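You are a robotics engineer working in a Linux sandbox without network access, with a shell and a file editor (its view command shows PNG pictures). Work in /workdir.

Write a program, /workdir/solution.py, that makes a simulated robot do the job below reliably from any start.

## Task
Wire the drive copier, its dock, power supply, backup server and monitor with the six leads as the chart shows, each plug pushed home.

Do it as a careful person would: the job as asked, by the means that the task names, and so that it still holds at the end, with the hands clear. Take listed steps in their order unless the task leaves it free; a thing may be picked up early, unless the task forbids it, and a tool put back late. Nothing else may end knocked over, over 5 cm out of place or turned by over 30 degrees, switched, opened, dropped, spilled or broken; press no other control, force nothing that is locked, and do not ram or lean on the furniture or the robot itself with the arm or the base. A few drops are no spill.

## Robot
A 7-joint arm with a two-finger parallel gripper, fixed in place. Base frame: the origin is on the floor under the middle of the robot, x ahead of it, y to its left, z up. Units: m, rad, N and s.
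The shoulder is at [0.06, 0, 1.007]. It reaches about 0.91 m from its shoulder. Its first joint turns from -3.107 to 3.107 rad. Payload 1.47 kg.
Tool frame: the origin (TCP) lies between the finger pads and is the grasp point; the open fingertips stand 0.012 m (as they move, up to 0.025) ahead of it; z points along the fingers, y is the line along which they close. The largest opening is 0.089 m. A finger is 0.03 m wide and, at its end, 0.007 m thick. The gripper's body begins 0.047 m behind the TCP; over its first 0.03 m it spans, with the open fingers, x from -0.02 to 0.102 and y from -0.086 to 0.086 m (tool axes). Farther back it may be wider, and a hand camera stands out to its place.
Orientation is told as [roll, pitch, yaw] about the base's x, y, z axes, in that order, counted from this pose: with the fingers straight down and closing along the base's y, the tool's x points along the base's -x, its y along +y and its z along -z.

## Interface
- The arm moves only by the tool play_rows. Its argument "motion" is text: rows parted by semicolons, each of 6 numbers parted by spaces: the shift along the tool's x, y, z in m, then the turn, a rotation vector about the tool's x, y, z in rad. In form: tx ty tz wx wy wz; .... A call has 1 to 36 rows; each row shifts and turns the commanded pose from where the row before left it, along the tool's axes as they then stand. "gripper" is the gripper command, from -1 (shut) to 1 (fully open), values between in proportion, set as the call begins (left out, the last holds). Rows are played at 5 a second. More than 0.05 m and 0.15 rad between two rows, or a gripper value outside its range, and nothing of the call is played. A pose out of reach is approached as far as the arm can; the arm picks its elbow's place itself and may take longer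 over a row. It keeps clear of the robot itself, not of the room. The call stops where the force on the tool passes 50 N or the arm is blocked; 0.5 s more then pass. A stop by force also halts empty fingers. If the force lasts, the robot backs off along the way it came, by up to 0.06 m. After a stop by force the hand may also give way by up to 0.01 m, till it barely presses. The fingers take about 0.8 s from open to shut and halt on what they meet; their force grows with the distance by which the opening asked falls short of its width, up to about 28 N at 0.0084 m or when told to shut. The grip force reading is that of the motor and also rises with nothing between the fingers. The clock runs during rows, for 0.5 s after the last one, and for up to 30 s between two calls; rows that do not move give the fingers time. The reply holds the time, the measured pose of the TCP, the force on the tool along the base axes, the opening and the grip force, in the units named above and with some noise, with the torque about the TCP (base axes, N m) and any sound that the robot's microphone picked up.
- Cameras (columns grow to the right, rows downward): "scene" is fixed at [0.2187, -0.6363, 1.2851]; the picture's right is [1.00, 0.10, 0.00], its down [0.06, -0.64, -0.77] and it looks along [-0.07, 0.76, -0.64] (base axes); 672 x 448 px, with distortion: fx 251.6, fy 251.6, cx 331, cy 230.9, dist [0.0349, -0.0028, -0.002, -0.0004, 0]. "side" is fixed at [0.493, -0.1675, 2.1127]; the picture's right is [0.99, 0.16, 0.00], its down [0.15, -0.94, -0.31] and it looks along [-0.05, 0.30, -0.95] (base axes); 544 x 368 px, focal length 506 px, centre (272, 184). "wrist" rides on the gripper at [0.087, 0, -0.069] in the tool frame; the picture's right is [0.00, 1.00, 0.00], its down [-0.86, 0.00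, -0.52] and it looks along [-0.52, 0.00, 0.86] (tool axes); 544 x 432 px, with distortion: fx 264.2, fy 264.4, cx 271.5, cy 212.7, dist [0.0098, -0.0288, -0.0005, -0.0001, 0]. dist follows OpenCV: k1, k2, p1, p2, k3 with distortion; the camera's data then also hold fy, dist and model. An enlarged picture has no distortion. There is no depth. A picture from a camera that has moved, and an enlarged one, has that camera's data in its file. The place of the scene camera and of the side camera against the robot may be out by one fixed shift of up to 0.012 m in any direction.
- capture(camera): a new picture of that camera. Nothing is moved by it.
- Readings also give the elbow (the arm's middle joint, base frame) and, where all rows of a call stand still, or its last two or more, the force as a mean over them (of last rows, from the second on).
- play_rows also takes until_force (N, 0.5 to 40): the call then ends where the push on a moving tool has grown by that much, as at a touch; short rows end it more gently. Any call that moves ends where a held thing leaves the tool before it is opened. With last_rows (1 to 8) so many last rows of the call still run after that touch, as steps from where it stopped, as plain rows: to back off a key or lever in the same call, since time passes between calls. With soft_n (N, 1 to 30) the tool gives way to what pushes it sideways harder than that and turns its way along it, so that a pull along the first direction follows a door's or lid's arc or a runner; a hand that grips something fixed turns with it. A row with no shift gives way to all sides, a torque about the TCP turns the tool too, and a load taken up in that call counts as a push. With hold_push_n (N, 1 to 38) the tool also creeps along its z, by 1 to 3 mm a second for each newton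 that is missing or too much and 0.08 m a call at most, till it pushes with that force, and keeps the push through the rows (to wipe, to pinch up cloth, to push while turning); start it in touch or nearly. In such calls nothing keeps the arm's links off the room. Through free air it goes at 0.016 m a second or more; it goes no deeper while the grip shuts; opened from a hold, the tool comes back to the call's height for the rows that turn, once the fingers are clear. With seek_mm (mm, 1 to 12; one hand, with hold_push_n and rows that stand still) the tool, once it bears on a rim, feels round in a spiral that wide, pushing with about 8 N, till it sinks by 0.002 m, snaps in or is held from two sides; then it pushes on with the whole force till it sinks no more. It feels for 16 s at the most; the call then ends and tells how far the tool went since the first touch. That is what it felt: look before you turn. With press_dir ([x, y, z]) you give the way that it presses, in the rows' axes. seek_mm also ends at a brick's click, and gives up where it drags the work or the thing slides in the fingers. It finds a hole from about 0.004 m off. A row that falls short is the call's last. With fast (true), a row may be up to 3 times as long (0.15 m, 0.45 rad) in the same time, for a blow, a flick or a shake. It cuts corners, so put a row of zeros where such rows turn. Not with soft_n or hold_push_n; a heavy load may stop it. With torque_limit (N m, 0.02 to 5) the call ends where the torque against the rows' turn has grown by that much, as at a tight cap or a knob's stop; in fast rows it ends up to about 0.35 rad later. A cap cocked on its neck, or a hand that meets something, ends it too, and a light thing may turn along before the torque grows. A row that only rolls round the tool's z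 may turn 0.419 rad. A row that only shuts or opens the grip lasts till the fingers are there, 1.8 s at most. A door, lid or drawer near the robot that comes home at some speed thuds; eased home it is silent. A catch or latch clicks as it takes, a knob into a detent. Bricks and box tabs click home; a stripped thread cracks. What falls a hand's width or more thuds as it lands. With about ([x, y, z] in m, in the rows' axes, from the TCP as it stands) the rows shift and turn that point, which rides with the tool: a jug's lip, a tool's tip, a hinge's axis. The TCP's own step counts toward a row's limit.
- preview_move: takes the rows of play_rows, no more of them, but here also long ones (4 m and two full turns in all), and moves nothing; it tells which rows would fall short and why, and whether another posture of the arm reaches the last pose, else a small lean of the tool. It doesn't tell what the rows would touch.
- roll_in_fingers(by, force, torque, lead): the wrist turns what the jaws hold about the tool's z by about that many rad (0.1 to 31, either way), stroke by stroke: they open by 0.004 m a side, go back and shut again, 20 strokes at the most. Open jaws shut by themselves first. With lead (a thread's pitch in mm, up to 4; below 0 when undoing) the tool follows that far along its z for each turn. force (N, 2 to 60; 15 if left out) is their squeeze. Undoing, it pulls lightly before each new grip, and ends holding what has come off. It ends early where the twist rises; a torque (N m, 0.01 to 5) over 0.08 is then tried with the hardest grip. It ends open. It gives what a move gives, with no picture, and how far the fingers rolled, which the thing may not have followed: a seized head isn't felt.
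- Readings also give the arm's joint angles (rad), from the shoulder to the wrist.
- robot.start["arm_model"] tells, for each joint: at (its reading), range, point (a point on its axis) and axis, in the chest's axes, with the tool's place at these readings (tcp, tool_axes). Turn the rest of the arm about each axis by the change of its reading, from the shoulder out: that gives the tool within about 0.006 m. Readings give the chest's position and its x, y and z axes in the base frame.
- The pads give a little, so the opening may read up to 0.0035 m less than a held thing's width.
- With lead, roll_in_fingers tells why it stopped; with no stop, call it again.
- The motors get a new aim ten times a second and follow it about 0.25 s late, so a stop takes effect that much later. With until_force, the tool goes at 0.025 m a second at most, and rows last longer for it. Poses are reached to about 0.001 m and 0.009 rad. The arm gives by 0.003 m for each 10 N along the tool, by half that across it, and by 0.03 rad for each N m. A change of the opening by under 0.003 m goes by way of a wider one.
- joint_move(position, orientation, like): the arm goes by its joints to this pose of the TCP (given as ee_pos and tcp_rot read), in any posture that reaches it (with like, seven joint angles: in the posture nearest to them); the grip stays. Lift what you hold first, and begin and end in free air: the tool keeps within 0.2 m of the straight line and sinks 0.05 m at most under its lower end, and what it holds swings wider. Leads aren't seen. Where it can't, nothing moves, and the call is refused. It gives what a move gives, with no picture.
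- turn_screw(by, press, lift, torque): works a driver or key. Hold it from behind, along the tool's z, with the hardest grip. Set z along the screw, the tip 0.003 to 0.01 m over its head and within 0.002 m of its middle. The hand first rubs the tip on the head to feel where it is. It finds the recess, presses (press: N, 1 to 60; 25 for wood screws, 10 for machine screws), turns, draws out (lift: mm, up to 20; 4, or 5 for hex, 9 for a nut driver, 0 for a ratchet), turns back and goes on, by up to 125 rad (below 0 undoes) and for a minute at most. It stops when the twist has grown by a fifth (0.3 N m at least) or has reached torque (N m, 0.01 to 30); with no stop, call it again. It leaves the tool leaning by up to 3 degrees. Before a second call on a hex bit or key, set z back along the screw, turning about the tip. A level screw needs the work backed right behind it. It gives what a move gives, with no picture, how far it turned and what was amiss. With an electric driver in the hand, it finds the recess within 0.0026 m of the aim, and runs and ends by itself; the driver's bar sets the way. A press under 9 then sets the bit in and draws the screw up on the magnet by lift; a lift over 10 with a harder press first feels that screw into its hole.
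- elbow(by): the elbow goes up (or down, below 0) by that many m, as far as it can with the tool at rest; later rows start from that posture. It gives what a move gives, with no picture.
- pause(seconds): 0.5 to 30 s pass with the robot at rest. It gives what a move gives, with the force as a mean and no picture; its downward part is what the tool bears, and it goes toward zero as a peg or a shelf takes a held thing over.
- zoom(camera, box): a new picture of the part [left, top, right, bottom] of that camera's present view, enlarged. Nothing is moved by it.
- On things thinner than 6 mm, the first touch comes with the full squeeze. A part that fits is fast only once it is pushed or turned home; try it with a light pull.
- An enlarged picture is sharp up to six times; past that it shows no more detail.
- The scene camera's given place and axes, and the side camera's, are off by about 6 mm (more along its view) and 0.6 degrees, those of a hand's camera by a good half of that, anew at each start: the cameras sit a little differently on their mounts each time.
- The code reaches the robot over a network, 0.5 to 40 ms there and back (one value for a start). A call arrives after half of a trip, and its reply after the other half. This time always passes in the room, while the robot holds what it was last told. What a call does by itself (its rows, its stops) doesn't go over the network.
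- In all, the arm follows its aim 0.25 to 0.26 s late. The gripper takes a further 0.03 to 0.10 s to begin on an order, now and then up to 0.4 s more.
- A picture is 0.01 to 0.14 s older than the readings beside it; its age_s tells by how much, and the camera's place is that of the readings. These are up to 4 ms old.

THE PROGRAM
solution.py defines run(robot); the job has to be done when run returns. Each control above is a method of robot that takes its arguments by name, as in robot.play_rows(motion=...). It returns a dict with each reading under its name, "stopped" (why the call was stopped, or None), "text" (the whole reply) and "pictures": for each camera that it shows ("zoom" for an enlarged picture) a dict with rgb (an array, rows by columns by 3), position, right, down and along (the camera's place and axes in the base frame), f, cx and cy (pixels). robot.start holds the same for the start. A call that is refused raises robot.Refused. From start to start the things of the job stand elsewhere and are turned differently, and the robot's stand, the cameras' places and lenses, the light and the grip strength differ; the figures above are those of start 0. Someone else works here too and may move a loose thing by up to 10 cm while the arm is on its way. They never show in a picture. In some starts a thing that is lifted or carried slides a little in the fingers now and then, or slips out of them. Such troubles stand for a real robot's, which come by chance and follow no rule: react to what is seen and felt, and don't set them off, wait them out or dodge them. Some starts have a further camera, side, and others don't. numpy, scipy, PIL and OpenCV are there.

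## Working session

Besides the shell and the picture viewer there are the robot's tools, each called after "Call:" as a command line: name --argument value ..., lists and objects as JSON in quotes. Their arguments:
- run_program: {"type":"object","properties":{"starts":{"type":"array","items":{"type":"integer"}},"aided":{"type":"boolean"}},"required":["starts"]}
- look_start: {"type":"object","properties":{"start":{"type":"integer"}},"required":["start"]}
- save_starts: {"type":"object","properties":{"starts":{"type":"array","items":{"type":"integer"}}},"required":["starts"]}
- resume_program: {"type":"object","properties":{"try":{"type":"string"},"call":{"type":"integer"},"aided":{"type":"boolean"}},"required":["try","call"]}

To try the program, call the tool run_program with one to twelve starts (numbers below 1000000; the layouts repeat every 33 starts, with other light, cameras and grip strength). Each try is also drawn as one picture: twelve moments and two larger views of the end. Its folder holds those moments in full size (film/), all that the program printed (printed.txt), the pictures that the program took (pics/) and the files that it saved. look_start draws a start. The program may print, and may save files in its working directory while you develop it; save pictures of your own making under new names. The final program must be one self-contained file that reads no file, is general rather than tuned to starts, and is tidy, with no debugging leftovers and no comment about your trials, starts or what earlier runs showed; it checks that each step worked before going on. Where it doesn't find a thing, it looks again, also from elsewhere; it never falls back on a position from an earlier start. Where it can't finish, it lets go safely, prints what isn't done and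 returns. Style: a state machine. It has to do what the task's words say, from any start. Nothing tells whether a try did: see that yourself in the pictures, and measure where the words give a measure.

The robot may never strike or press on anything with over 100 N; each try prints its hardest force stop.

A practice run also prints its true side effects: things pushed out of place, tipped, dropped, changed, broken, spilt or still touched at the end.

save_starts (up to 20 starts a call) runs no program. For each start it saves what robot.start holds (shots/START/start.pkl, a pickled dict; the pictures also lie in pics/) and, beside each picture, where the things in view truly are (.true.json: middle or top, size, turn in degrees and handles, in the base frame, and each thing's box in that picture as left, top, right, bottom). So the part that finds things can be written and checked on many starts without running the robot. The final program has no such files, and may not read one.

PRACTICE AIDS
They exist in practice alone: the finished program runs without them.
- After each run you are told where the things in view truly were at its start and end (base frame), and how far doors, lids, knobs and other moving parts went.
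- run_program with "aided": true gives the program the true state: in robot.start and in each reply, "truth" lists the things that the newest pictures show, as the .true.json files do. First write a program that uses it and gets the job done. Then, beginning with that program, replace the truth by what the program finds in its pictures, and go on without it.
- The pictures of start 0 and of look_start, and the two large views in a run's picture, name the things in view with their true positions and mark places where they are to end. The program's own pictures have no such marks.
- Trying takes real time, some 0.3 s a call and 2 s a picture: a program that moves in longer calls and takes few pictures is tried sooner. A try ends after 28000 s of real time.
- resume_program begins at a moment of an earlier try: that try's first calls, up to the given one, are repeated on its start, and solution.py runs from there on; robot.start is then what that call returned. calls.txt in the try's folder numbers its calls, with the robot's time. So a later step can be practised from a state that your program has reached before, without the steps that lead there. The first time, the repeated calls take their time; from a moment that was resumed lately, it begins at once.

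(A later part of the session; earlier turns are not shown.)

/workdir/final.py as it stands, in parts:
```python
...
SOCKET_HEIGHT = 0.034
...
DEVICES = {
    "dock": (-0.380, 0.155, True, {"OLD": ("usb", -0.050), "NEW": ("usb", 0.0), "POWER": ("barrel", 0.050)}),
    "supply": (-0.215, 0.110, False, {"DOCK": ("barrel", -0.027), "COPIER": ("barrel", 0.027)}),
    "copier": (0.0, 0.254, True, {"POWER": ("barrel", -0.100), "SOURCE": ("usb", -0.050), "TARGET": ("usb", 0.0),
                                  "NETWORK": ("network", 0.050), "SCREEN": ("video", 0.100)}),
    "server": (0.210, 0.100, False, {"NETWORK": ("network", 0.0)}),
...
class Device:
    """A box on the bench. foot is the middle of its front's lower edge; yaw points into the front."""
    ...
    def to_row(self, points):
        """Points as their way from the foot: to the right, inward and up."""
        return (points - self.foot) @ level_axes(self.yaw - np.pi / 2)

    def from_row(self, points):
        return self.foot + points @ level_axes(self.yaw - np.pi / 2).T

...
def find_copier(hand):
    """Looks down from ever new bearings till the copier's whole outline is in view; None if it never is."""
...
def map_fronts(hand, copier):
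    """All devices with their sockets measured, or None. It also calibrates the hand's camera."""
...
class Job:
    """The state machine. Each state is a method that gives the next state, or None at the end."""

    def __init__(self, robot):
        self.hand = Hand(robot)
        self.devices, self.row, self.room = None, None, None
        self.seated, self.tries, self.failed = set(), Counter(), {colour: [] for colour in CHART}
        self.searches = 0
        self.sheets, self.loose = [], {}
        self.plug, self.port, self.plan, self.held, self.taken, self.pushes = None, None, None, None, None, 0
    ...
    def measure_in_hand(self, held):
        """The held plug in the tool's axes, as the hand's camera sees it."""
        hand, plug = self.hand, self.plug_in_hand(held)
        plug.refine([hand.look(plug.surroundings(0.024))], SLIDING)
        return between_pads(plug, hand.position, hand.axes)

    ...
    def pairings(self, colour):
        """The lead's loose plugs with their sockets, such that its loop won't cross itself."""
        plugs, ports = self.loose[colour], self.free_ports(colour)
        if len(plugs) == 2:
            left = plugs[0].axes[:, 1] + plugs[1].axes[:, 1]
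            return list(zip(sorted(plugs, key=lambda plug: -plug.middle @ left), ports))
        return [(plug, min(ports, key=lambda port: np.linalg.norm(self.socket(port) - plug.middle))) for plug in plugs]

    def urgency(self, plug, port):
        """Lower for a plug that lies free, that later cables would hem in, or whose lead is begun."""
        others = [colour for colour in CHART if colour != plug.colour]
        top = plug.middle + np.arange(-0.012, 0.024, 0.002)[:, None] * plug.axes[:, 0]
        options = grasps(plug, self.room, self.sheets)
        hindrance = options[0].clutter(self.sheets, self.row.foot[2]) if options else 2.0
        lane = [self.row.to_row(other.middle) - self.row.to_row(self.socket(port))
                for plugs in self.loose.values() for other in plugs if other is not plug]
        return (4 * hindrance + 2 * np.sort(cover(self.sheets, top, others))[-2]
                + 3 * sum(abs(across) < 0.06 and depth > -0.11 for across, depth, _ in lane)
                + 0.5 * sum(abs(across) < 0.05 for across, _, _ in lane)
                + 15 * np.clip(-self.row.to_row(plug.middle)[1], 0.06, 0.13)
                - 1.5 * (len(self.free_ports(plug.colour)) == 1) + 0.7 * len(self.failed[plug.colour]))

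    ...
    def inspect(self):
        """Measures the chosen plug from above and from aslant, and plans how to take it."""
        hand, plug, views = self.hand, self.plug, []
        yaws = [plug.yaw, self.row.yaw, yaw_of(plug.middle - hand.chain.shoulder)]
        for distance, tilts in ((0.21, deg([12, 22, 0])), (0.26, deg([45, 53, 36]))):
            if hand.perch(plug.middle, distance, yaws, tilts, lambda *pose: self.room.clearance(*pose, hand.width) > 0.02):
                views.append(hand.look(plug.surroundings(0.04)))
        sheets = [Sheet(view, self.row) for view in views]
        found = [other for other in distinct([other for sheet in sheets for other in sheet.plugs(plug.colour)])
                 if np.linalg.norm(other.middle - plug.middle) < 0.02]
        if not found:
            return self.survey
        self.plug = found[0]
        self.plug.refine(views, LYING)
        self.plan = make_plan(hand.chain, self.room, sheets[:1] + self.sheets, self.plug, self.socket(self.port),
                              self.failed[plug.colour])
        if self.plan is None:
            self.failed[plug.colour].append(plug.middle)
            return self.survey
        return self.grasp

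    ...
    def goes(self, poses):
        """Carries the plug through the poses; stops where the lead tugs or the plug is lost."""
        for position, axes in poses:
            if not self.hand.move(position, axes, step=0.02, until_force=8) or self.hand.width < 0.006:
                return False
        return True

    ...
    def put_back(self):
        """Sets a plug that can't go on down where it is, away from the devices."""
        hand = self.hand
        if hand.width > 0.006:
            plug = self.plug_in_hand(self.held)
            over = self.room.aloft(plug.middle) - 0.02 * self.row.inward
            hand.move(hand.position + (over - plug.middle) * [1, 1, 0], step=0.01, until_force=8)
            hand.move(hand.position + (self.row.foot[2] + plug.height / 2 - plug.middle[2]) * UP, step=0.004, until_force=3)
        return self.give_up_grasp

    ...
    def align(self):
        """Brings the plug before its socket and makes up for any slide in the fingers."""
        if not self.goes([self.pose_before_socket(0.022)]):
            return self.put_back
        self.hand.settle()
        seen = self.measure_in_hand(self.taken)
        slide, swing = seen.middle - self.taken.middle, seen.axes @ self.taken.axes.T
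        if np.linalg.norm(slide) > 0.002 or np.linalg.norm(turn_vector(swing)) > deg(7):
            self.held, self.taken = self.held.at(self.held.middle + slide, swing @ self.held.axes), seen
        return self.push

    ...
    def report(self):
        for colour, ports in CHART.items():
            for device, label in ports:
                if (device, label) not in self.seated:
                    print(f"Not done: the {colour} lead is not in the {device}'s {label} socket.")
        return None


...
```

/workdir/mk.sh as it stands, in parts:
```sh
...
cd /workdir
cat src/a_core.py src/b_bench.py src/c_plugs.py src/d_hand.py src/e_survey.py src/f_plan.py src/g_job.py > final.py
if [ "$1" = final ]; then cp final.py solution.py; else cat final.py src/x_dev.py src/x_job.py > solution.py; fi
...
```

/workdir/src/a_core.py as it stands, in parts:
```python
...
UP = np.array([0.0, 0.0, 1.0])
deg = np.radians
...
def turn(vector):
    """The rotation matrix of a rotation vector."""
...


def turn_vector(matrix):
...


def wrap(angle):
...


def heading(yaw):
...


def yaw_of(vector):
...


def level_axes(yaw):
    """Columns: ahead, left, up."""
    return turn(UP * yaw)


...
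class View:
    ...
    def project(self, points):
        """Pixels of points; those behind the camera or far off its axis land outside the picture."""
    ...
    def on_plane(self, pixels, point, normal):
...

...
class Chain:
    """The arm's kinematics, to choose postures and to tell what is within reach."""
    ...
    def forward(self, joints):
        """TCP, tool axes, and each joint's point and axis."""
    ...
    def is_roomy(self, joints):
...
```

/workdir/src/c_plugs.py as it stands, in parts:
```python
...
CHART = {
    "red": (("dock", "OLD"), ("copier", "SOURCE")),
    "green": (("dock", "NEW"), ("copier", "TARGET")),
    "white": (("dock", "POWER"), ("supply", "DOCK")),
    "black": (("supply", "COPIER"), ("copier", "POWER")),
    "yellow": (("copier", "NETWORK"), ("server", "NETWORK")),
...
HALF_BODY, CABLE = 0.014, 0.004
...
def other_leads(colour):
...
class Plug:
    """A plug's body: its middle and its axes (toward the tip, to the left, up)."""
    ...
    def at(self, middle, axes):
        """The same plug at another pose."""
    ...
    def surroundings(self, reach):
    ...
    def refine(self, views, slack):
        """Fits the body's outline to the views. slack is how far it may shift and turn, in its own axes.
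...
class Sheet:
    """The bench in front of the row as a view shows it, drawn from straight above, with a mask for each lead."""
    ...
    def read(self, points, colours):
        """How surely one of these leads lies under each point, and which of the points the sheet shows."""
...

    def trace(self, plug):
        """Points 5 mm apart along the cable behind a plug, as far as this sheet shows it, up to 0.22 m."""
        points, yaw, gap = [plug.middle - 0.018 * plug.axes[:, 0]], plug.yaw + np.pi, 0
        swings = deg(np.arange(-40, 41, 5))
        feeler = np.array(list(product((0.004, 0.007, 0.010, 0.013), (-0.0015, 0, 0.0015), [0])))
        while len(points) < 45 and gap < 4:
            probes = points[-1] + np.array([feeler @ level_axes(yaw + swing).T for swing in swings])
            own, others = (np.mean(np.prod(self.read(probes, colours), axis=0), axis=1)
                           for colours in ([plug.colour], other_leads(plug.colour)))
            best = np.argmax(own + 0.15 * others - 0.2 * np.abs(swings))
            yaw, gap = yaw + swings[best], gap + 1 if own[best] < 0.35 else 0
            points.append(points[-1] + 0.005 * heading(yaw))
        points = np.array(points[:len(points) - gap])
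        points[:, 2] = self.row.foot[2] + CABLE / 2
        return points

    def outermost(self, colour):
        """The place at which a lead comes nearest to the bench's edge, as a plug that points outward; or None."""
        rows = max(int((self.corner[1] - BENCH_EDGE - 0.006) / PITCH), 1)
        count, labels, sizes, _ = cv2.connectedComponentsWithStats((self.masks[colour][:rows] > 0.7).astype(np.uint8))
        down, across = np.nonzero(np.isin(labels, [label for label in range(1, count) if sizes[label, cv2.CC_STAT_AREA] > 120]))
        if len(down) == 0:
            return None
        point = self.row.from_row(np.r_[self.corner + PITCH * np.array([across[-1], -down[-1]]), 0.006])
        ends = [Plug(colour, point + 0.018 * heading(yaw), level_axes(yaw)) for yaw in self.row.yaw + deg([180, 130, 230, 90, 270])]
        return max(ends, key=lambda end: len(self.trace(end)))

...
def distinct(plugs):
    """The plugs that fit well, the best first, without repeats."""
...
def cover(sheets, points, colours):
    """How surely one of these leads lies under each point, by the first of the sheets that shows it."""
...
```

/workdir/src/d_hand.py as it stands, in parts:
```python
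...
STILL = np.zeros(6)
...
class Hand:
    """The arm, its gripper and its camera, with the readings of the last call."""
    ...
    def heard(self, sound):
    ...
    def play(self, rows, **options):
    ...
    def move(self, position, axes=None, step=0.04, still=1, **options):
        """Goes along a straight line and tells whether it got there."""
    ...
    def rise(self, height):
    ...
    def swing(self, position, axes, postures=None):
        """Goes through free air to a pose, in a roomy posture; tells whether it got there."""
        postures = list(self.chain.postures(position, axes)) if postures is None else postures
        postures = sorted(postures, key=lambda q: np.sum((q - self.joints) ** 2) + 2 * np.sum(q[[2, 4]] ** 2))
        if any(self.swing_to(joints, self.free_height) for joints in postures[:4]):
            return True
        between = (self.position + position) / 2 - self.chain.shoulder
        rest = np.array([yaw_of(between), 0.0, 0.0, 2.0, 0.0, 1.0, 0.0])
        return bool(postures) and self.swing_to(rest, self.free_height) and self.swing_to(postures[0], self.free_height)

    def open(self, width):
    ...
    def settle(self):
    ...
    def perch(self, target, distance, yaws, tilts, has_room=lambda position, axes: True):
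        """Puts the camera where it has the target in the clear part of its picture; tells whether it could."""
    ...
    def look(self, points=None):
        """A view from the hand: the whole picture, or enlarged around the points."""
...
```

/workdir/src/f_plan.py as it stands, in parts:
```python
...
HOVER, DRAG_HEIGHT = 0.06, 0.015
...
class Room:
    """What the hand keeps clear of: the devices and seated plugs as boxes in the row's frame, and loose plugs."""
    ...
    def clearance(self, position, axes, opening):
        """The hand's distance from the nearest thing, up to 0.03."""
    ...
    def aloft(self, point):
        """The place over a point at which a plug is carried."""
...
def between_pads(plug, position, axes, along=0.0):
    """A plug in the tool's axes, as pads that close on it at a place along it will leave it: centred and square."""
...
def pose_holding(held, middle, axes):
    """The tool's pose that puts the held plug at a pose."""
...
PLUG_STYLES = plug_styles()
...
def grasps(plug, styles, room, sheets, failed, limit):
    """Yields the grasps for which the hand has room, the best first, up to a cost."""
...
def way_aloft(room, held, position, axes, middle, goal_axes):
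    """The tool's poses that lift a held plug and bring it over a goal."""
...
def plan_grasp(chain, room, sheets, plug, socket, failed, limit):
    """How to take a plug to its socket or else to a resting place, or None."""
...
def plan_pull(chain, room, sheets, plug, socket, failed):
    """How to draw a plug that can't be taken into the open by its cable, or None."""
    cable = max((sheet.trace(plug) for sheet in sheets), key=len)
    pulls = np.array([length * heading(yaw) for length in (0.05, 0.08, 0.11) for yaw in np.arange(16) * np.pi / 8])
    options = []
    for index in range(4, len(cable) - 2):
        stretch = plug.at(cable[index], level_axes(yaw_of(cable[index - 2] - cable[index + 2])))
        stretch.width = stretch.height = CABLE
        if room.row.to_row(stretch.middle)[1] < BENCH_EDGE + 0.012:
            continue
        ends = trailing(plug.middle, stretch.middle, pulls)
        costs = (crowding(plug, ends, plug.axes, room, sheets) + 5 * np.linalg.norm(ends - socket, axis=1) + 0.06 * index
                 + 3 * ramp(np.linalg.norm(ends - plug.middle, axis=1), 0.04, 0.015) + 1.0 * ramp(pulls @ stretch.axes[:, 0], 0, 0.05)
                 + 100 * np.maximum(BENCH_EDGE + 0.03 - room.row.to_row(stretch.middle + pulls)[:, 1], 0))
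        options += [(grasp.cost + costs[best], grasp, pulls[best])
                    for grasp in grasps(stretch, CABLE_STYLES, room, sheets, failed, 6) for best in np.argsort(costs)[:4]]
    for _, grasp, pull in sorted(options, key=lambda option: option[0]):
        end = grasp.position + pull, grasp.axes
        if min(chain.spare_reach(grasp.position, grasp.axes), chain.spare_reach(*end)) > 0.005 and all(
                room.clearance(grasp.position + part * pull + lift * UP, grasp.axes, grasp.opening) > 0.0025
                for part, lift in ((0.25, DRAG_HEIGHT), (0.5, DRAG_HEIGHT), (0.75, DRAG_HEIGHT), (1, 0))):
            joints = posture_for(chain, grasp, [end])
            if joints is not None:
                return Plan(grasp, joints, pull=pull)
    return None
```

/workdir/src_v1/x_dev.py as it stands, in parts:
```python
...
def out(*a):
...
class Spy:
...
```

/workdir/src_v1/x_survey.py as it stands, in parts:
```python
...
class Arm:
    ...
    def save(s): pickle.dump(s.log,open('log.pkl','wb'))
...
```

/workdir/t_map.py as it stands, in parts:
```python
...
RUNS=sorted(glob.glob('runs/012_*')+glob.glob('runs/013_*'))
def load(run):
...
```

View /workdir/v/a.png

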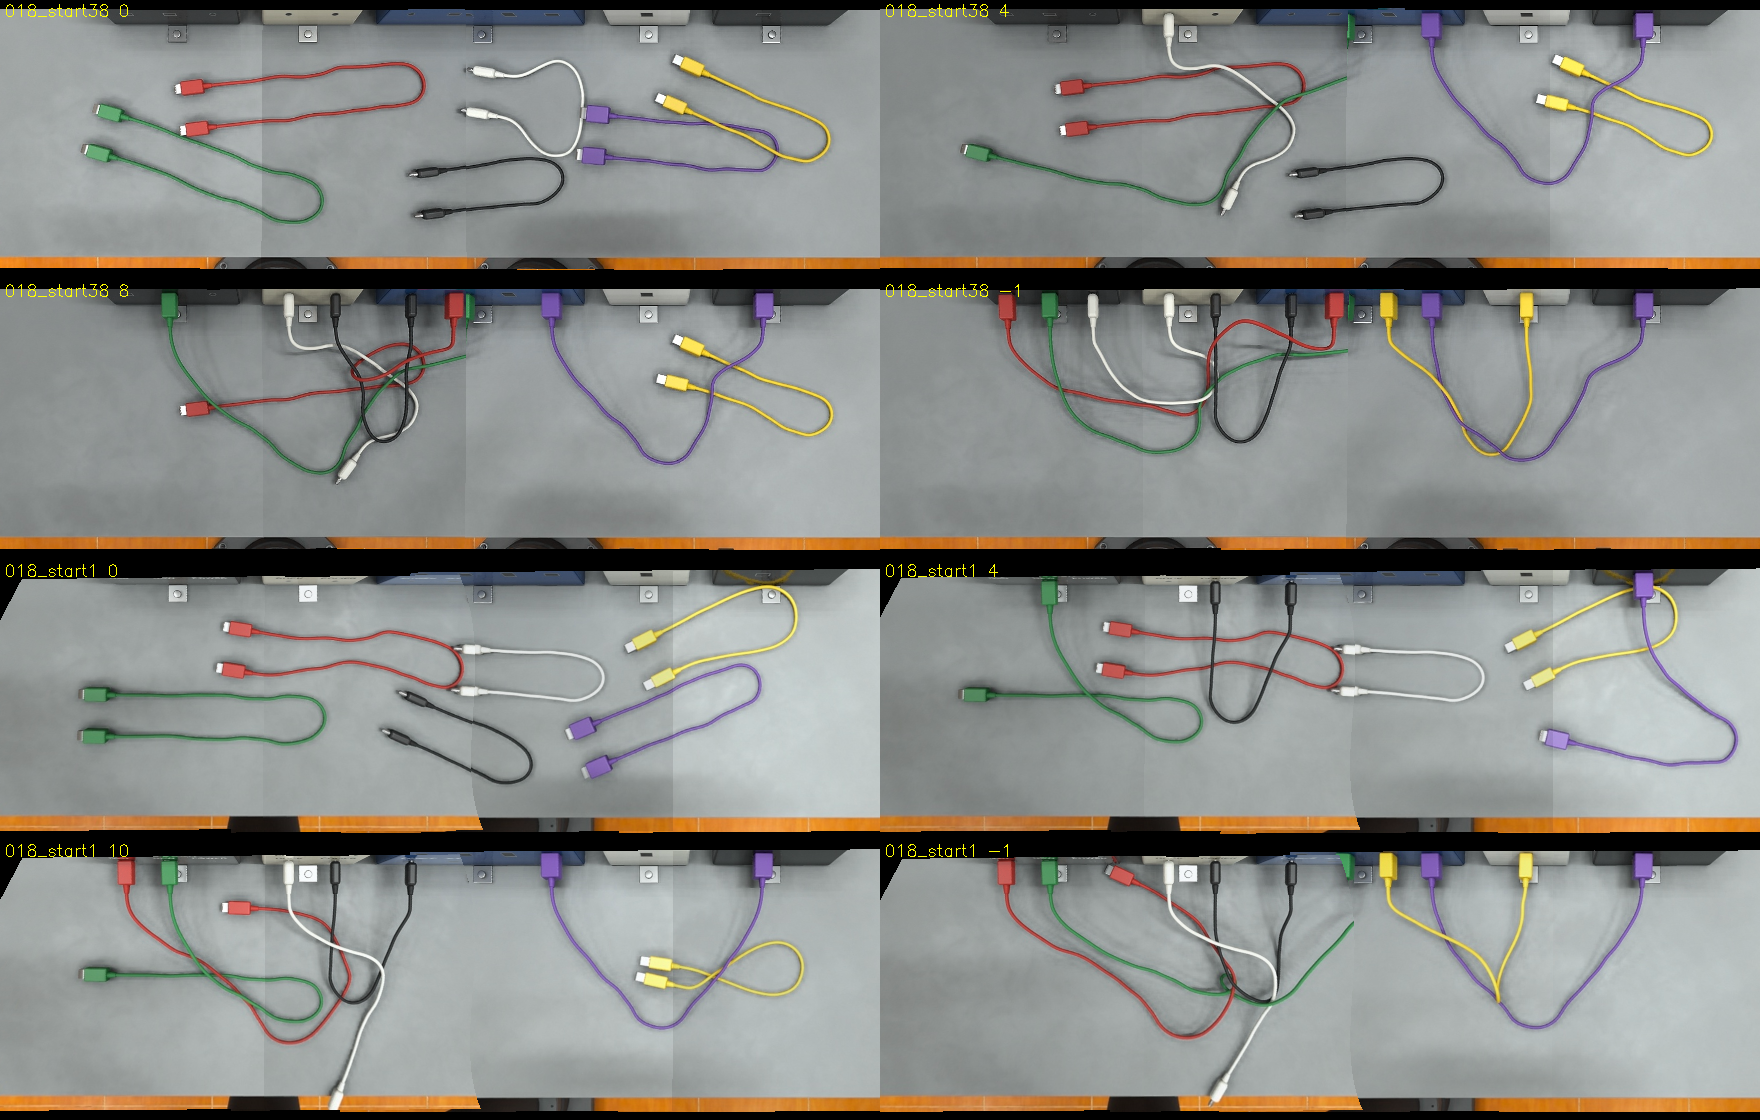

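```bash
cd /workdir && python3 - <<'E'
import pickle
exec(open('src/a_core.py').read())
st=pickle.load(open('shots/0/start.pkl','rb')); c=Chain(st)
for q in ([0,0,0,2,0,1.1,0],[0,-0.35,0,2.1,0,1.35,0],[0,-0.3,0,2.2,0,1.2,0],[0,-0.2,0,2.1,0,1.2,0]):
    p,a=c.forward(np.array(q,float))[:2]; print(q,p.round(3),a[:,2].round(2),a[:,0].round(2),c.is_roomy(np.array(q,float)))
print(c.range)
E
grep -h "heard" runs/018_start38/dev.txt | head -3 | cut -c1-400; head -30 runs/018_start38/calls.txt | cut -c1-150 | tail -5
```

```text
[0, 0, 0, 2, 0, 1.1, 0] [ 0.542 -0.     0.985] [ 0.04  0.   -1.  ] [ 1.   -0.    0.04] True
[0, -0.35, 0, 2.1, 0, 1.35, 0] [ 0.446 -0.     1.072] [ 0.04  0.   -1.  ] [ 1.   -0.    0.04] True
[0, -0.3, 0, 2.2, 0, 1.2, 0] [ 0.459 -0.     1.022] [ 0.04  0.   -1.  ] [ 1.   -0.    0.04] True
[0, -0.2, 0, 2.1, 0, 1.2, 0] [ 0.489 -0.     1.024] [ 0.04  0.   -1.  ] [ 1.   -0.    0.04] True
[[-3.05433  3.05433]
 [-2.02458  2.05949]
 [-3.05433  3.05433]
 [-0.05236  3.15905]
 [-3.05433  3.05433]
 [-1.65806  3.10669]
 [-3.05433  3.05433]]
   #85 play_rows push t 126.8 p [0.4452, 0.4691, 0.7988] F [-0.3, -0.9, 0.6] w 0.0116 q [ 0.2  1.   0.9  2.2  0.6 -0.9 -1. ] STOP ['the tool went since the first touch: [0.0055, 0.0057, 0.0019]', 'heard: snap', 'stopped in row 3: it sank and bears again, or is held from two sides; the commanded pose is now the measured one']
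   #117 play_rows push t 202.4 p [0.6155, 0.3003, 0.7964] F [-0.6, -0.1, 0.1] w 0.0173 q [ 0.4  0.6  0.2  1.8  2.3  0.1 -2.6] STOP ['the tool went since the first touch: [0.0028, 0.007, 0.0019]', 'heard: snap', 'stopped in row 3: it sank and bears again, or is held from two sides; the commanded pose is now the measured one']
   #152 play_rows push t 270.2 p [0.8617, 0.0555, 0.798] F [-1.4, 0.3, 1.2] w 0.0212 q [-0.   1.2  0.   0.9  0.7  0.7 -1.2] STOP ['the tool went since the first touch: [0.0045, 0.0063, 0.0018]', 'heard: snap', 'stopped in row 3: it sank and bears again, or is held from two sides; the commanded pose is now the measured one']
26 35.6 s pause
27 35.7 s zoom
28 36.8 s play_rows
29 38.9 s joint_move
30 40.0 s joint_move
```

```bash
cd /workdir && python3 - <<'E'
import re
s=open('src/d_hand.py').read()
s=s.replace("rest = np.array([yaw_of(between), 0.0, 0.0, 2.0, 0.0, 1.0, 0.0])","rest = np.array([yaw_of(between), -0.2, 0.0, 2.1, 0.0, 1.2, 0.0])")
open('src/d_hand.py','w').write(s)

s=open('src/c_plugs.py').read()
a=s.index("    def trace(self, plug):"); b=s.index("    def outermost(self, colour):")
s=s[:a]+s[b:]
s=s.replace("key=lambda end: len(self.trace(end)))","key=lambda end: len(trace([self], end)))")
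s+='''

def trace(sheets, plug):
    """Points 5 mm apart along the cable behind a plug, as far as the sheets show it, up to 0.22 m."""
    points, yaw, gap = [plug.middle - 0.018 * plug.axes[:, 0]], plug.yaw + np.pi, 0
    swings = deg(np.arange(-40, 41, 5))
    feeler = np.array(list(product((0.004, 0.007, 0.010, 0.013), (-0.0015, 0, 0.0015), [0])))
    while len(points) < 45 and gap < 4:
        probes = points[-1] + np.array([feeler @ level_axes(yaw + swing).T for swing in swings])
        own, others = (cover(sheets, probes, colours).mean(1) for colours in ([plug.colour], other_leads(plug.colour)))
        best = np.argmax(own + 0.15 * others - 0.2 * np.abs(swings))
        yaw, gap = yaw + swings[best], gap + 1 if own[best] < 0.35 else 0
        points.append(points[-1] + 0.005 * heading(yaw))
    points = np.array(points[:len(points) - gap])
    points[:, 2] = sheets[0].row.foot[2] + CABLE / 2
    return points
'''
open('src/c_plugs.py','w').write(s)
s=open('src/f_plan.py').read()
s=s.replace("cable = max((sheet.trace(plug) for sheet in sheets), key=len)","cable = trace(sheets, plug)")
open('src/f_plan.py','w').write(s)
E
cat > src/g_job.py <<'E'


# ---------------------------------------------------------------- the job

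# How far a plug may be from where it is expected, in its own axes: shifts, then turns.
LYING = np.array([0.004, 0.004, 0.002, 0.06, 0.10, 0.15])
SLIDING = np.array([0.004, 0.0007, 0.004, 0.01, 0.12, 0.015])
SEATED = np.array([0.003, 0.001, 0.0005, 0.03, 0.08, 0.08])

# Each further push at a socket comes in a little differently: higher by so much, and nose up by so much.
PUSHES = ((0.0005, 0.0), (0.0015, deg(3)), (-0.001, deg(-3)))
MOST_TRIES, MOST_CHECKS = 12, 4
PORTS = {port: colour for colour, ports in CHART.items() for port in ports}

Seat = namedtuple("Seat", "plug plan held position axes joints")


class Job:
    """The state machine. Each state is a method that gives the next state, or None at the end."""

    def __init__(self, robot):
        self.hand = Hand(robot)
        self.devices, self.row = None, None
        self.seated, self.seats, self.sheets, self.loose = set(), {}, [], {}
        self.tries, self.pulls, self.failed = Counter(), Counter(), {colour: [] for colour in CHART}
        self.searches, self.checks, self.pushes = 0, 0, 0
        self.port, self.plug, self.room, self.plan, self.held, self.taken = (None,) * 6

    # What is known of the bench

    def socket(self, port):
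        return self.devices[port[0]].socket(port[1])

    def plug_at_home(self, port):
        return Plug(PORTS[port], self.socket(port) - HALF_BODY * self.row.inward, level_axes(self.row.yaw))

    def free_ports(self, colour):
        return [port for port in CHART[colour] if port not in self.seated]

    def room_around(self, plug):
        return Room(self.row, [self.row.to_row(self.socket(port))[0] for port in self.seated],
                    [other for plugs in self.loose.values() for other in plugs if other is not plug])

    def is_seated(self, plug, view):
        """Whether what seems to lie on the bench is a plug in its socket."""
        seen = [view.on_plane(view.project(self.plug_at_home(port).middle), plug.middle, UP)[0]
                for port in CHART[plug.colour] if port in self.seated]
        return any(np.linalg.norm(point - plug.middle) < 0.018 for point in seen)

    def loose_plugs(self, sheets, colour):
        return distinct([plug for sheet in sheets for plug in sheet.plugs(colour) if not self.is_seated(plug, sheet.view)])

    def scan(self, places, reach, distance, tilts):
        """Looks over the bench from above these places along the row, and notes the loose plugs."""
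        hand, row, self.sheets = self.hand, self.row, []
        for place in sorted(places, key=lambda place: abs(place - row.to_row(hand.position)[0])):
            target = row.from_row(np.array([place, -0.145, 0]))
            if hand.perch(target, distance, row.yaw + deg([0, 15, -15]), deg(tilts)):
                for side in (-1, 1):
                    box = np.array(list(product((place, place + side * reach), (-0.32, 0.02), [0])))
                    self.sheets.append(Sheet(hand.look(row.from_row(box)), row))
        self.loose = {colour: self.loose_plugs(self.sheets, colour)[:len(self.free_ports(colour))]
                      for colour in CHART if self.free_ports(colour)}

    def pairings(self, colour):
        """The lead's loose plugs with their sockets, such that its loop won't cross itself."""
        plugs, ports = self.loose[colour], self.free_ports(colour)
        if len(plugs) == 2:
            left = plugs[0].axes[:, 1] + plugs[1].axes[:, 1]
            return list(zip(sorted(plugs, key=lambda plug: -plug.middle @ left), ports))
        return [(plug, min(ports, key=lambda port: np.linalg.norm(self.socket(port) - plug.middle))) for plug in plugs]

    def urgency(self, plug, port):
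        """Lower for a plug that lies free, that later cables would hem in, or whose lead is begun."""
        room, failed = self.room_around(plug), self.failed[plug.colour]
        grasp = next(grasps(plug, PLUG_STYLES, room, self.sheets, [], 4), None)
        top = plug.middle + np.arange(-0.012, 0.024, 0.002)[:, None] * plug.axes[:, 0]
        lane = [self.row.to_row(other.middle) - self.row.to_row(self.socket(port)) for other in room.loose]
        return ((4 if grasp is None else grasp.cost) + 2 * np.sort(cover(self.sheets, top, other_leads(plug.colour)))[-2]
                + 3 * sum(abs(across) < 0.06 and depth > -0.11 for across, depth, _ in lane)
                + 0.5 * sum(abs(across) < 0.05 for across, _, _ in lane)
                + 15 * np.clip(-self.row.to_row(plug.middle)[1], 0.06, 0.13)
                - 8 * (len(self.free_ports(plug.colour)) == 1) + 1.5 * len(failed))

    # What is in the hand

    def holds_plug(self):
        return abs(self.hand.width - self.plug.width) < 0.0014

    def plug_in_hand(self, held):
        return held.at(self.hand.position + self.hand.axes @ held.middle, self.hand.axes @ held.axes)

    def measure_in_hand(self, held):
        """The held plug in the tool's axes, as the hand's camera sees it."""
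        hand, plug = self.hand, self.plug_in_hand(held)
        plug.refine([hand.look(plug.surroundings(0.026))], SLIDING)
        return between_pads(plug, hand.position, hand.axes)

    def goes(self, poses):
        """Carries the plug through the poses; stops where the lead tugs or the plug is lost."""
        for position, axes in poses:
            if not self.hand.move(position, axes, step=0.02, until_force=8) or self.hand.width < 0.006:
                return False
        return True

    def let_go(self):
        hand = self.hand
        hand.open(max(hand.width + 0.008, self.plan.grasp.opening))
        hand.move(hand.position + 0.07 * UP, step=0.015, still=0)

    def pose_before_socket(self, gap):
        higher, steeper = PUSHES[self.pushes]
        axes = self.plan.socket_axes @ turn([0, -steeper, 0])
        tip = self.socket(self.port) - gap * self.row.inward + higher * UP
        return pose_holding(self.held, tip - (HALF_BODY + self.plug.tip) * axes[:, 0], axes)

    # The states

    def find_row(self):
        self.searches += 1
        copier = find_copier(self.hand)
        self.devices = None if copier is None else map_fronts(self.hand, copier)
        if self.devices is None:
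            return self.find_row if self.searches < 3 else self.finish
        self.row = self.devices["copier"]
        return self.survey

    def survey(self):
        if self.hand.heard_pop or len(self.seated) == len(PORTS):
            return self.verify
        self.scan((-0.27, 0.24), 0.28, 0.42, (15, 5, 25, 35, 45))
        return self.choose

    def choose(self):
        """Goes on with a plug that was just laid down; else takes the most urgent one, or seeks a missing one."""
        pairs = [pair for colour in self.loose for pair in self.pairings(colour) if self.tries[pair[1]] < MOST_TRIES]
        missing = [port for colour, plugs in self.loose.items() if not plugs for port in self.free_ports(colour)
                   if self.tries[port] < (4 if pairs else MOST_TRIES)]
        place, self.plan = self.plan and self.plan.place, None
        laid_down = [plug for plug, _ in pairs if place and plug.colour == place.colour
                     and np.linalg.norm(plug.middle - place.middle) < 0.04]
        if laid_down:
            self.plug = min(laid_down, key=lambda plug: np.linalg.norm(plug.middle - place.middle))
        elif missing:
            self.plug, self.port = None, missing[0]
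        elif pairs:
            self.plug, self.port = min(pairs, key=lambda pair: self.urgency(*pair))
        else:
            return self.verify
        self.tries[self.port] += 1
        return self.inspect if self.plug else self.search

    def search(self):
        """Looks more closely for a missing plug; failing that, plans to draw its lead in from the bench's edge."""
        colour, tries = PORTS[self.port], self.tries[self.port]
        self.scan(np.array([-0.37, -0.03, 0.31]) + 0.04 * (tries % 3 - 1), 0.21, 0.36, np.roll((15, 30, 0, 45), tries // 2))
        if self.loose[colour]:
            self.plug = self.loose[colour][0]
            return self.inspect
        ends = [end for end in (sheet.outermost(colour) for sheet in self.sheets) if end]
        if ends:
            self.plug = min(ends, key=lambda end: self.row.to_row(end.middle)[1])
            self.room = self.room_around(self.plug)
            self.plan = plan_pull(self.hand.chain, self.room, self.sheets, self.plug, self.socket(self.port), self.failed[colour])
        return self.grasp if self.plan else self.choose

    def inspect(self):
        """Measures the chosen plug from above and from aslant, and plans how to take it."""
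        hand, plug, views = self.hand, self.plug, []
        self.room = self.room_around(plug)
        yaws = [plug.yaw, self.row.yaw, yaw_of(plug.middle - hand.chain.shoulder)]
        for distance, tilts in ((0.21, deg([12, 22, 0])), (0.26, deg([45, 53, 36]))):
            if hand.perch(plug.middle, distance, yaws, tilts, lambda *pose: self.room.clearance(*pose, hand.width) > 0.02):
                views.append(hand.look(plug.surroundings(0.04)))
        sheets = [Sheet(view, self.row) for view in views]
        found = [other for other in self.loose_plugs(sheets, plug.colour) if np.linalg.norm(other.middle - plug.middle) < 0.02]
        if not found:
            return self.survey
        self.plug, failed = found[0], self.failed[plug.colour]
        self.plug.refine(views, LYING)
        task = hand.chain, self.room, sheets[:1] + self.sheets, self.plug, self.socket(self.port), failed
        self.plan = (plan_grasp(*task, 5.5 + 3 * (self.pulls[plug.colour] - len(failed) // 2))
                     or plan_pull(*task) or plan_grasp(*task, np.inf))
        if self.plan is None:
            failed.append(plug.middle)
            return self.survey
        return self.grasp

    def grasp(self):
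        hand, grasp, by_cable = self.hand, self.plan.grasp, self.plan.pull is not None
        hand.open(grasp.opening)
        if not hand.swing(grasp.position + HOVER * UP, grasp.axes, [self.plan.joints]):
            return self.give_up
        hand.move(grasp.position + 0.025 * UP, grasp.axes, step=0.015, still=2)
        hand.move(grasp.position - 0.002 * by_cable * UP, grasp.axes, step=0.003, until_force=3)
        if hand.position[2] - grasp.position[2] > (0.002 if by_cable else 0.005):
            return self.give_up
        if hand.reply["stopped"] and not by_cable:
            hand.move(hand.position + 0.001 * UP)
        hand.play([STILL] * 5, gripper=-1)
        if by_cable:
            return self.pull_cable if 0.0012 < hand.width < 0.0075 else self.give_up
        self.held = between_pads(self.plug, hand.position, hand.axes, grasp.style.along)
        if self.plan.place is not None:
            return self.carry if hand.width > 0.008 else self.give_up
        if not self.holds_plug():
            return self.give_up
        self.taken = self.measure_in_hand(self.held)
        shift = (self.taken.middle - self.held.middle) @ self.held.axes[:, 0]
        if abs(shift) > 0.002:
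            self.held.middle = self.held.middle + shift * self.held.axes[:, 0]
        return self.carry if self.taken.fit > 0.4 else self.give_up

    def give_up(self):
        self.failed[self.plug.colour].append(self.plan.grasp.position)
        self.let_go()
        self.plan = None
        return self.survey

    def pull_cable(self):
        """Draws a plug into the open by its cable."""
        hand, start = self.hand, self.hand.position
        hand.move(start + DRAG_HEIGHT * UP, step=0.005, until_force=6)
        hand.move(start + DRAG_HEIGHT * UP + self.plan.pull, step=0.005, until_force=6)
        hand.move(np.r_[hand.position[:2], start[2] + 0.002], step=0.003, until_force=3)
        self.pulls[self.plug.colour] += 1
        self.let_go()
        return self.survey

    def carry(self):
        hand, place = self.hand, self.plan.place
        middle, axes = (self.socket(self.port), self.plan.socket_axes) if place is None else (place.middle, place.axes)
        if not self.goes(way_aloft(self.room, self.held, hand.position, hand.axes, middle, axes)):
            return self.put_back
        self.pushes = 0
        return self.align if place is None else self.lay_down

    def lay_down(self):
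        hand, place = self.hand, self.plan.place
        self.goes([pose_holding(self.held, place.middle + 0.015 * UP, place.axes)])
        hand.move(*pose_holding(self.held, place.middle + 0.0005 * UP, place.axes), step=0.003, until_force=3)
        self.let_go()
        return self.survey

    def put_back(self):
        """Sets a plug that can't go on down where it is, away from the devices."""
        hand = self.hand
        if hand.width > 0.006:
            plug = self.plug_in_hand(self.held)
            over = self.room.aloft(plug.middle) - 0.02 * self.row.inward
            hand.move(hand.position + (over - plug.middle) * [1, 1, 0], step=0.01, until_force=8)
            hand.move(hand.position + (self.row.foot[2] + plug.height / 2 - plug.middle[2]) * UP, step=0.004, until_force=3)
        return self.give_up

    def align(self):
        """Brings the plug before its socket and makes up for any slide in the fingers."""
        if not self.goes([self.pose_before_socket(0.022)]):
            return self.put_back
        self.hand.settle()
        seen = self.measure_in_hand(self.taken)
        slide, swing = seen.middle - self.taken.middle, seen.axes @ self.taken.axes.T
        if np.linalg.norm(slide) > 0.002 or np.linalg.norm(turn_vector(swing)) > deg(7):
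            self.held, self.taken = self.held.at(self.held.middle + slide, swing @ self.held.axes), seen
        return self.push if self.goes([self.pose_before_socket(0.003)]) else self.put_back

    def push(self):
        hand = self.hand
        hand.play([STILL] * 3, hold_push_n=14, seek_mm=5, press_dir=(hand.axes.T @ self.row.inward).tolist())
        if hand.heard("snap"):
            return self.release
        hand.move(hand.position - 0.02 * self.row.inward, step=0.004)
        hand.heard_pop = False
        self.pushes += 1
        return self.align if self.pushes < len(PUSHES) and self.holds_plug() else self.put_back

    def release(self):
        hand, colour = self.hand, self.plug.colour
        self.seated.add(self.port)
        self.seats[self.port] = Seat(self.plug, self.plan, self.held, hand.position, hand.axes, hand.joints)
        self.failed[colour], self.pulls[colour] = [], 0
        hand.open(self.plug.width + 0.008)
        hand.move(hand.position + 0.06 * UP - 0.04 * self.row.inward, step=0.015, still=0)
        return self.survey

    def gaps_at(self, device):
        """For each of a device's sockets that shows its plug: how far the plug stands out from home."""
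        hand, room, gaps = self.hand, self.room_around(None), {}
        ports = [(device.name, label) for label in device.sockets if (device.name, label) in self.seats]
        for tilts, swings in (((15, 25, 35, 45), (0, 20, -20)), ((45, 35, 53), (30, -30, 0))):
            unseen = [port for port in ports if port not in gaps]
            if unseen and hand.perch(device.foot + SOCKET_HEIGHT * UP - 0.02 * device.inward, 0.27, device.yaw + deg(swings),
                                     deg(tilts), lambda *pose: room.clearance(*pose, hand.width) > 0.02):
                for port in unseen:
                    home = self.plug_at_home(port)
                    view = hand.look(home.surroundings(0.032))
                    guesses = [home.at(home.middle - gap * device.inward, home.axes) for gap in (0.0, 0.005, 0.01)]
                    plug = max(guesses, key=lambda guess: guess.refine([view], SEATED))
                    if plug.fit > 0.45:
                        gaps[port] = (home.middle - plug.middle) @ device.inward
        return gaps

    def verify(self):
        """Looks at every plug that was put in, to see that it still is home."""
        self.hand.heard_pop, self.plan = False, None
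        self.checks += 1
        devices = sorted(self.devices.values(), key=lambda device: device.place)
        gaps = {port: gap for device in devices for port, gap in self.gaps_at(device).items()}
        self.seated = {port for port, gap in gaps.items() if gap < 0.003}
        if self.checks >= MOST_CHECKS + len(self.seats) // 4:
            return self.finish
        for port in gaps.keys() - self.seated:
            self.port = port
            return self.retake
        pending = [port for port in PORTS if port not in self.seated and self.tries[port] < MOST_TRIES]
        return self.survey if pending else self.finish

    def retake(self):
        """Takes hold of a plug that stands out of its socket, to push it home again."""
        hand, seat = self.hand, self.seats[self.port]
        self.plug, self.plan, self.held, self.room = seat.plug, seat.plan, seat.held, self.room_around(None)
        position = seat.position - 0.005 * self.row.inward
        hand.open(self.plug.width + 0.010)
        if not (hand.swing(position + HOVER * UP - 0.03 * self.row.inward, seat.axes)
                and hand.move(position, seat.axes, step=0.004, until_force=3)):
            return self.give_up
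        hand.play([STILL] * 5, gripper=-1)
        if not self.holds_plug():
            return self.give_up
        self.taken, self.pushes = self.measure_in_hand(self.held), 0
        self.held = self.held.at(self.held.middle + (self.taken.middle - self.held.middle) @ self.held.axes[:, 0] * self.held.axes[:, 0],
                                 self.held.axes)
        return self.push

    def finish(self):
        self.hand.rise(self.hand.free_height + 0.05)
        for (device, label), colour in PORTS.items():
            if (device, label) not in self.seated:
                print(f"Not done: the {colour} lead is not in the {device}'s {label} socket.")
        return None


def run(robot):
    state = Job(robot).find_row
    while state is not None:
        state = state()
E
cat > src/x_job.py <<'E'
def _f(a,k=1e3,d=1): return '('+' '.join('%.*f'%(d,v*k) for v in np.ravel(a))+')'
def _pl(job,p):
    return '%s %s yaw %.0f pitch %.0f roll %.0f fit %.2f'%(p.colour,_f(job.row.to_row(p.middle)),np.degrees(wrap(p.yaw-job.row.yaw)),np.degrees(np.arcsin(p.axes[2,0])),np.degrees(np.arcsin(p.axes[2,1])),p.fit)
_mih=Job.measure_in_hand
def _m(self,held):
    r=_mih(self,held); h=self.held
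    out('  = inhand vs held: d',_f(h.axes.T@(r.middle-h.middle)),'pitch %.1f'%-np.degrees(turn_vector(h.axes.T@r.axes)[1]),'fit %.2f'%r.fit,'w %.1f'%(1e3*self.hand.width)); return r
Job.measure_in_hand=_m
_ga=Job.gaps_at
def _g(self,d):
    r=_ga(self,d); out('  = gaps',d.name,{k[1]:round(v*1e3,1) for k,v in r.items()}); return r
Job.gaps_at=_g
def _truth(job,robot):
    T=getattr(robot,'truth',None)
    if not T: return ''
    T=[t for t in T if t['name']==job.plug.colour+' plug']
    if not T: return ''
    t=min(T,key=lambda t:np.linalg.norm(np.array(t['centre'])-job.plug.middle))
    return ' TRUE %s tilt %s'%(_f(job.row.to_row(np.array(t['centre']))),t.get('tilt'))
def _plan(job):
    pl=job.plan; g=pl.grasp; s=g.style
    out('  = plan tilt %.0f skew %.0f roll %.0f flip %d along %.0f open %.0f cost %.1f'%(*np.degrees([s.tilt,s.skew,s.roll]),s.flipped,1e3*s.along,1e3*g.opening,g.cost),
        'pull at %s by %s'%(_f(job.row.to_row(g.plug.middle)[:2],1e3,0),_f(job.row.to_row(job.row.foot+pl.pull)[:2],1e3,0)) if pl.pull is not None else 'direct' if pl.place is None else 'via '+_pl(job,pl.place))
def run(robot):
    robot=Spy(robot); job=Job(robot); state=job.find_row; marks=[]; t0=_tm.time(); story=''; k=-1
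    try:
        while state is not None:
            name=state.__name__; out('STATE',name,'#%d'%robot.n,'pic',len(_LOG),'real %.0f'%(_tm.time()-t0)); marks.append((name,len(_LOG),robot.n))
            state=state(); nxt=state and state.__name__; k+=name=='survey'
            if name=='survey' and nxt=='choose' or name=='search': out('  = loose',' | '.join('%s%s%.0f/%.2f'%(p.colour[0],_f(job.row.to_row(p.middle)[:2],1e3,0),np.degrees(wrap(p.yaw-job.row.yaw)),p.fit) for ps in job.loose.values() for p in ps))
            if name=='choose' and nxt=='inspect': out('  = chose',_pl(job,job.plug),job.port)
            if name=='choose' and nxt!='verify': story+=' %s%s'%(k,PORTS[job.port][0])
            if name=='search' and nxt=='grasp': _plan(job)
            if name=='inspect':
                if nxt=='grasp': out('  = plug',_pl(job,job.plug),_truth(job,robot)); _plan(job)
                else: story+='?'; out('  = no plug or no plan',_pl(job,job.plug))
            if name=='grasp' and nxt=='give_up': out('  = grasp failed w %.1f dz %.1f'%(1e3*job.hand.width,1e3*(job.hand.position[2]-job.plan.grasp.position[2])))
            if name=='push':
                p=job.plug_in_hand(job.held); out('  = nose',_f(job.row.to_row(p.middle+HALF_BODY*p.axes[:,0])-job.row.to_row(job.socket(job.port))),'->',nxt)
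            story+={'lay_down':'L','release':'+','give_up':'x','put_back':'B','push':'p','pull_cable':'C','search':'S','verify':' V','retake':'R','find_row':'F'}.get(name,'')
    except Exception:
        out(_tb.format_exc()); story+=' CRASH'
    out('STORY',len(job.seated),story); print(len(job.seated),re.sub(r' \d+\wp\+','.',story))
    for l in _LOG: l[2]['rgb']=cv2.imencode('.jpg',l[2]['rgb'],[1,95])[1]
    save(foot=job.row and job.row.foot,yaw=job.row and job.row.yaw,mount=job.hand.mount,marks=marks)
import re
E
cat > t_plan.py <<'E'
from t_map import *
import time
exec(open('src/f_plan.py').read())
for run in RUNS[int(sys.argv[1])::2]:
    c,V,D=load(run); S=[Sheet(V[i],c) for i in (1,2,4,5)]
    st=pickle.load(open('shots/%d/start.pkl'%(int(run.split('start')[1])%33),'rb')); chain=Chain(st)
    txt=''; t0=time.time(); worst=0
    ALL={col:sorted(distinct([p for sh in S for p in sh.plugs(col)])[:2],key=lambda p:c.to_row(p.middle)[1]) for col in CHART}
    for col in CHART:
        for p,(d,l) in zip(ALL[col],CHART[col]):
            room=Room(c,[],[o for ps in ALL.values() for o in ps if o is not p])
            sock=Device(d,c.foot+DEVICES[d][0]*c.right,c.yaw).socket(l); t1=time.time()
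            task=chain,room,S,p,sock,[]
            pl=plan_grasp(*task,5.5) or plan_pull(*task) or plan_grasp(*task,np.inf); worst=max(worst,time.time()-t1)
            if pl is None: txt+=' %s:NONE(n=%.3f)'%(col[0],c.to_row(p.middle)[1])
            else:
                g=pl.grasp; s=g.style
                txt+=' %s:%s%d%s%s%s/%.1f'%(col[0],'C' if pl.pull is not None else 'D' if pl.place is None else 'R',round(np.degrees(s.tilt)),'s%d'%round(np.degrees(s.skew)) if s.skew else '','r' if s.roll else '','f' if s.flipped else '',g.cost)
    print(run[9:],'%.0f/%.0fs'%(time.time()-t0,worst),txt,flush=True)
E
./mk.sh; export OMP_NUM_THREADS=1 OPENBLAS_NUM_THREADS=1; head -20 t_map.py; (timeout 550 python3 t_plan.py 0 > /tmp/a0 2>&1 & timeout 550 python3 t_plan.py 1 > /tmp/a1 2>&1; wait); cat /tmp/a0 /tmp/a1
```

```text
1511 solution.py
import sys,pickle,glob
exec(open('src/a_core.py').read()+open('src/b_bench.py').read()+open('src/c_plugs.py').read())
from montage import montage
np.set_printoptions(suppress=True,linewidth=200,precision=4)
RUNS=sorted(glob.glob('runs/012_*')+glob.glob('runs/013_*'))
def load(run):
    D=pickle.load(open(run+'/log.pkl','rb'))
    c=Device('copier',D['foot'],D['yaw'])
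    V=[View(l[2],D['mount']) for l in D['log'] if l[1]==['look']]
    return c,V,D
if __name__=='__main__':
    ims=[]
    for run in RUNS:
        c,V,D=load(run); pitch=0.0013
        P=grid(c.foot+0.005*UP,np.arange(-0.55,0.5,pitch)[:,None]*c.right,-np.arange(0,0.34,pitch)[:,None]*c.inward)
        M=np.zeros(P.shape,np.uint8)
        for v in (V[1],V[2],V[4],V[5]):
            im,ok=v.sample(P); M[ok]=im[ok]
        ims.append(M[...,::-1])
    montage(ims,'v/a.png',2,1,[r[9:] for r in RUNS])
start1 7/3s  r:D45/0.0 r:D45s-24/1.1 g:D45/0.8 g:D45/0.0 w:D45/0.9 w:D45/0.9 y:C15f/0.0 y:R45f/2.3 p:D45/0.0 p:D38/0.1
start33 7/1s  r:D45/0.0 r:D45s-12/1.0 g:D45/0.0 g:D45/0.0 w:D45/1.1 w:NONE(n=-0.029) b:D45/0.3 b:D45/0.0 y:R45f/2.3 y:R45f/2.3 p:D45/0.1 p:D45/0.0
start38 6/1s  r:D45/1.9 r:D45/0.2 g:D45/0.2 g:D45/0.0 w:D45/0.0 w:D45s-12/0.7 b:D45/0.0 b:D45/0.0 y:R15/3.5 y:R45s-40/3.8 p:D45/0.0 p:D38/0.1
start40 11/2s  r:D45/0.0 r:D45/0.0 g:D45/0.1 g:D45/0.6 w:D45/4.7 w:R53s40f/10.0 b:D60/4.1 b:D45/0.8 y:R45f/2.3 y:R45f/2.3 p:D38/0.1 p:D38/0.1
start42 7/1s  r:D60s24/1.6 r:D45s-24/1.5 g:D45/0.0 g:D45/0.0 w:D30/0.9 w:R45f/2.3 b:D45/2.8 b:R45f/2.4 y:D45/5.0 y:D45s-24/1.3 p:D45/0.0 p:D38/0.1
start44 5/1s  r:D45/5.0 r:D45/5.0 g:D45/0.0 g:D45/0.0 w:D45/5.0 w:D45/0.0 b:D45/0.4 b:D45/0.0 y:D45/0.0 y:D45s-24/1.9 p:D53/0.5 p:D45/1.6
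start3 7/2s  r:D45/0.0 r:D60/0.4 g:R53s40/5.0 g:D45s12/3.3 w:D45/0.0 w:D38/1.3 b:D45/1.0 b:D45s-24/2.1 y:D30s-12/0.8 y:R45s-40/4.3 p:D38/0.1 p:D53s-24/1.3
start35 7/1s  r:D45/0.0 r:D30/0.3 g:D45/1.2 g:D38/3.0 w:D30s-12/0.8 w:R38f/2.4 b:D45/0.6 b:D45/0.6 y:D30s-24/1.4 y:R45s12f/2.8 p:D30/0.3 p:D30s-24/1.4
start39 7/1s  r:D45/0.0 r:R60s-40/4.4 g:D45/0.0 g:D45/0.0 w:D60/4.2 w:D45/0.0 y:D45/0.0 y:D45s-12/1.0 p:D45/0.0 p:D45/0.0
start41 10/1s  r:D45/5.0 r:R45f/2.4 g:D45/0.0 g:D45/0.0 w:D45/0.2 w:R45f/4.4 b:D53/1.3 b:D45/0.1 y:D30/0.3 y:R60s12f/3.1 p:D45/0.0 p:D45/0.0
start43 8/1s  r:D45/0.0 r:R45f/2.3 g:D30/1.1 g:D45/2.3 w:D45/0.0 w:D45/0.0 b:D45/0.0 b:D45/0.5 y:R45f/2.3 y:R45f/2.3 p:D30/0.5 p:R45f/2.3
start45 9/2s  r:D45/0.0 r:R60f/3.1 g:D45/0.0 g:D45/0.0 w:D45/5.0 w:C15/0.0 b:D45/0.1 b:D45/0.0 y:D38s-12/0.7 y:D38s-24/1.2 p:D30s-12/1.9 p:R45f/2.6
```

```bash
cd /workdir && cat t_find.py; export OMP_NUM_THREADS=1 OPENBLAS_NUM_THREADS=1; timeout 550 python3 t_find.py 2>&1 | tail -15 | cut -c1-250
```

```text
from t_map import *
import json,time
def truth(run):
    s=int(run.split('start')[1])%33; T={}
    for f in glob.glob(f'shots/{s}/pics/*.true.json'):
        for t in json.load(open(f))['things']:
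            if 'plug' in t['name']: T[tuple(t['centre'])]=t
    return list(T.values())
if __name__=='__main__':
  for run in RUNS:
    c,V,D=load(run); T=truth(run); t0=time.time(); rows=[]
    S=[Sheet(V[i],c) for i in (1,2,4,5)]; txt=''
    for col in CHART:
        P=distinct([p for sh in S for p in sh.plugs(col)]); txt+=' '+col[0]+':'
        for p in P:
            tt=[t for t in T if t['name'].startswith(col)]; txt+=' %.2f'%p.fit
            if tt:
                t=min(tt,key=lambda t:np.linalg.norm(t['centre']-p.middle))
                e=(np.array(t['centre'])-p.middle)@p.axes*1e3; e=np.r_[e,(np.degrees(p.yaw)-90-t['yaw']+180)%360-180]
                if np.abs(e[:3]).max()>3.5 or abs(e[3])>5: txt+=str(e.round().astype(int))
    print(run[9:],round(time.time()-t0,1),txt)
start1 3.7  r: 0.97 0.97 g: 0.94 0.93 w: 0.84 0.84 b: y: 0.91 0.89 p: 0.96 0.93
start3 2.9  r: 0.94 0.92 g: 0.91 0.91 w: 0.83 0.81 b: 0.81 0.79 y: 0.96 0.92 p: 0.93 0.86
start33 3.5  r: 0.99 0.99 g: 0.91 0.90 w: 0.83 0.75 b: 0.88 0.88 y: 0.94 0.89 p: 0.95 0.93
start35 3.2  r: 0.93 0.88 g: 0.90 0.89 w: 0.83 0.80 b: 0.80 0.75 y: 1.00 0.99 p: 0.94 0.94
start38 3.4  r: 0.97 0.92 g: 0.93 0.93 w: 0.85 0.85 b: 0.89 0.86 y: 0.97 0.97 p: 0.93 0.90
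start39 4.0  r: 0.96 0.95 g: 0.88 0.87 w: 0.81 0.80 b: y: 0.89 0.86 p: 0.95 0.94
start40 4.7  r: 1.00 1.00 g: 0.94 0.94 w: 0.83 0.83 b: 0.86 0.83 y: 1.00 0.97 p: 0.96 0.96
start41 3.9  r: 0.95 0.94 g: 0.91 0.91 w: 0.84 0.79 b: 0.90 0.83 y: 0.99 0.97 p: 0.97 0.97
start42 3.9  r: 0.94 0.72 g: 0.94 0.93 w: 0.86 0.84 b: 0.85 0.74 0.43[ 28  48   0 -73] y: 0.93 0.93 p: 0.96 0.94
start43 3.6  r: 0.92 0.91 g: 0.98 0.93 w: 0.81 0.80 b: 0.82 0.75 y: 0.97 0.96 p: 0.95 0.94
start44 3.3  r: 0.94 0.93 g: 0.94 0.94 w: 0.87 0.83 b: 0.89 0.89 0.41[ 94 121   0 -92] y: 0.98 0.94 p: 0.96 0.93
start45 3.4  r: 0.94 0.94 g: 0.89 0.89 w: 0.80 0.79 b: 0.90 0.90 y: 0.94 0.93 p: 0.96 0.92
```

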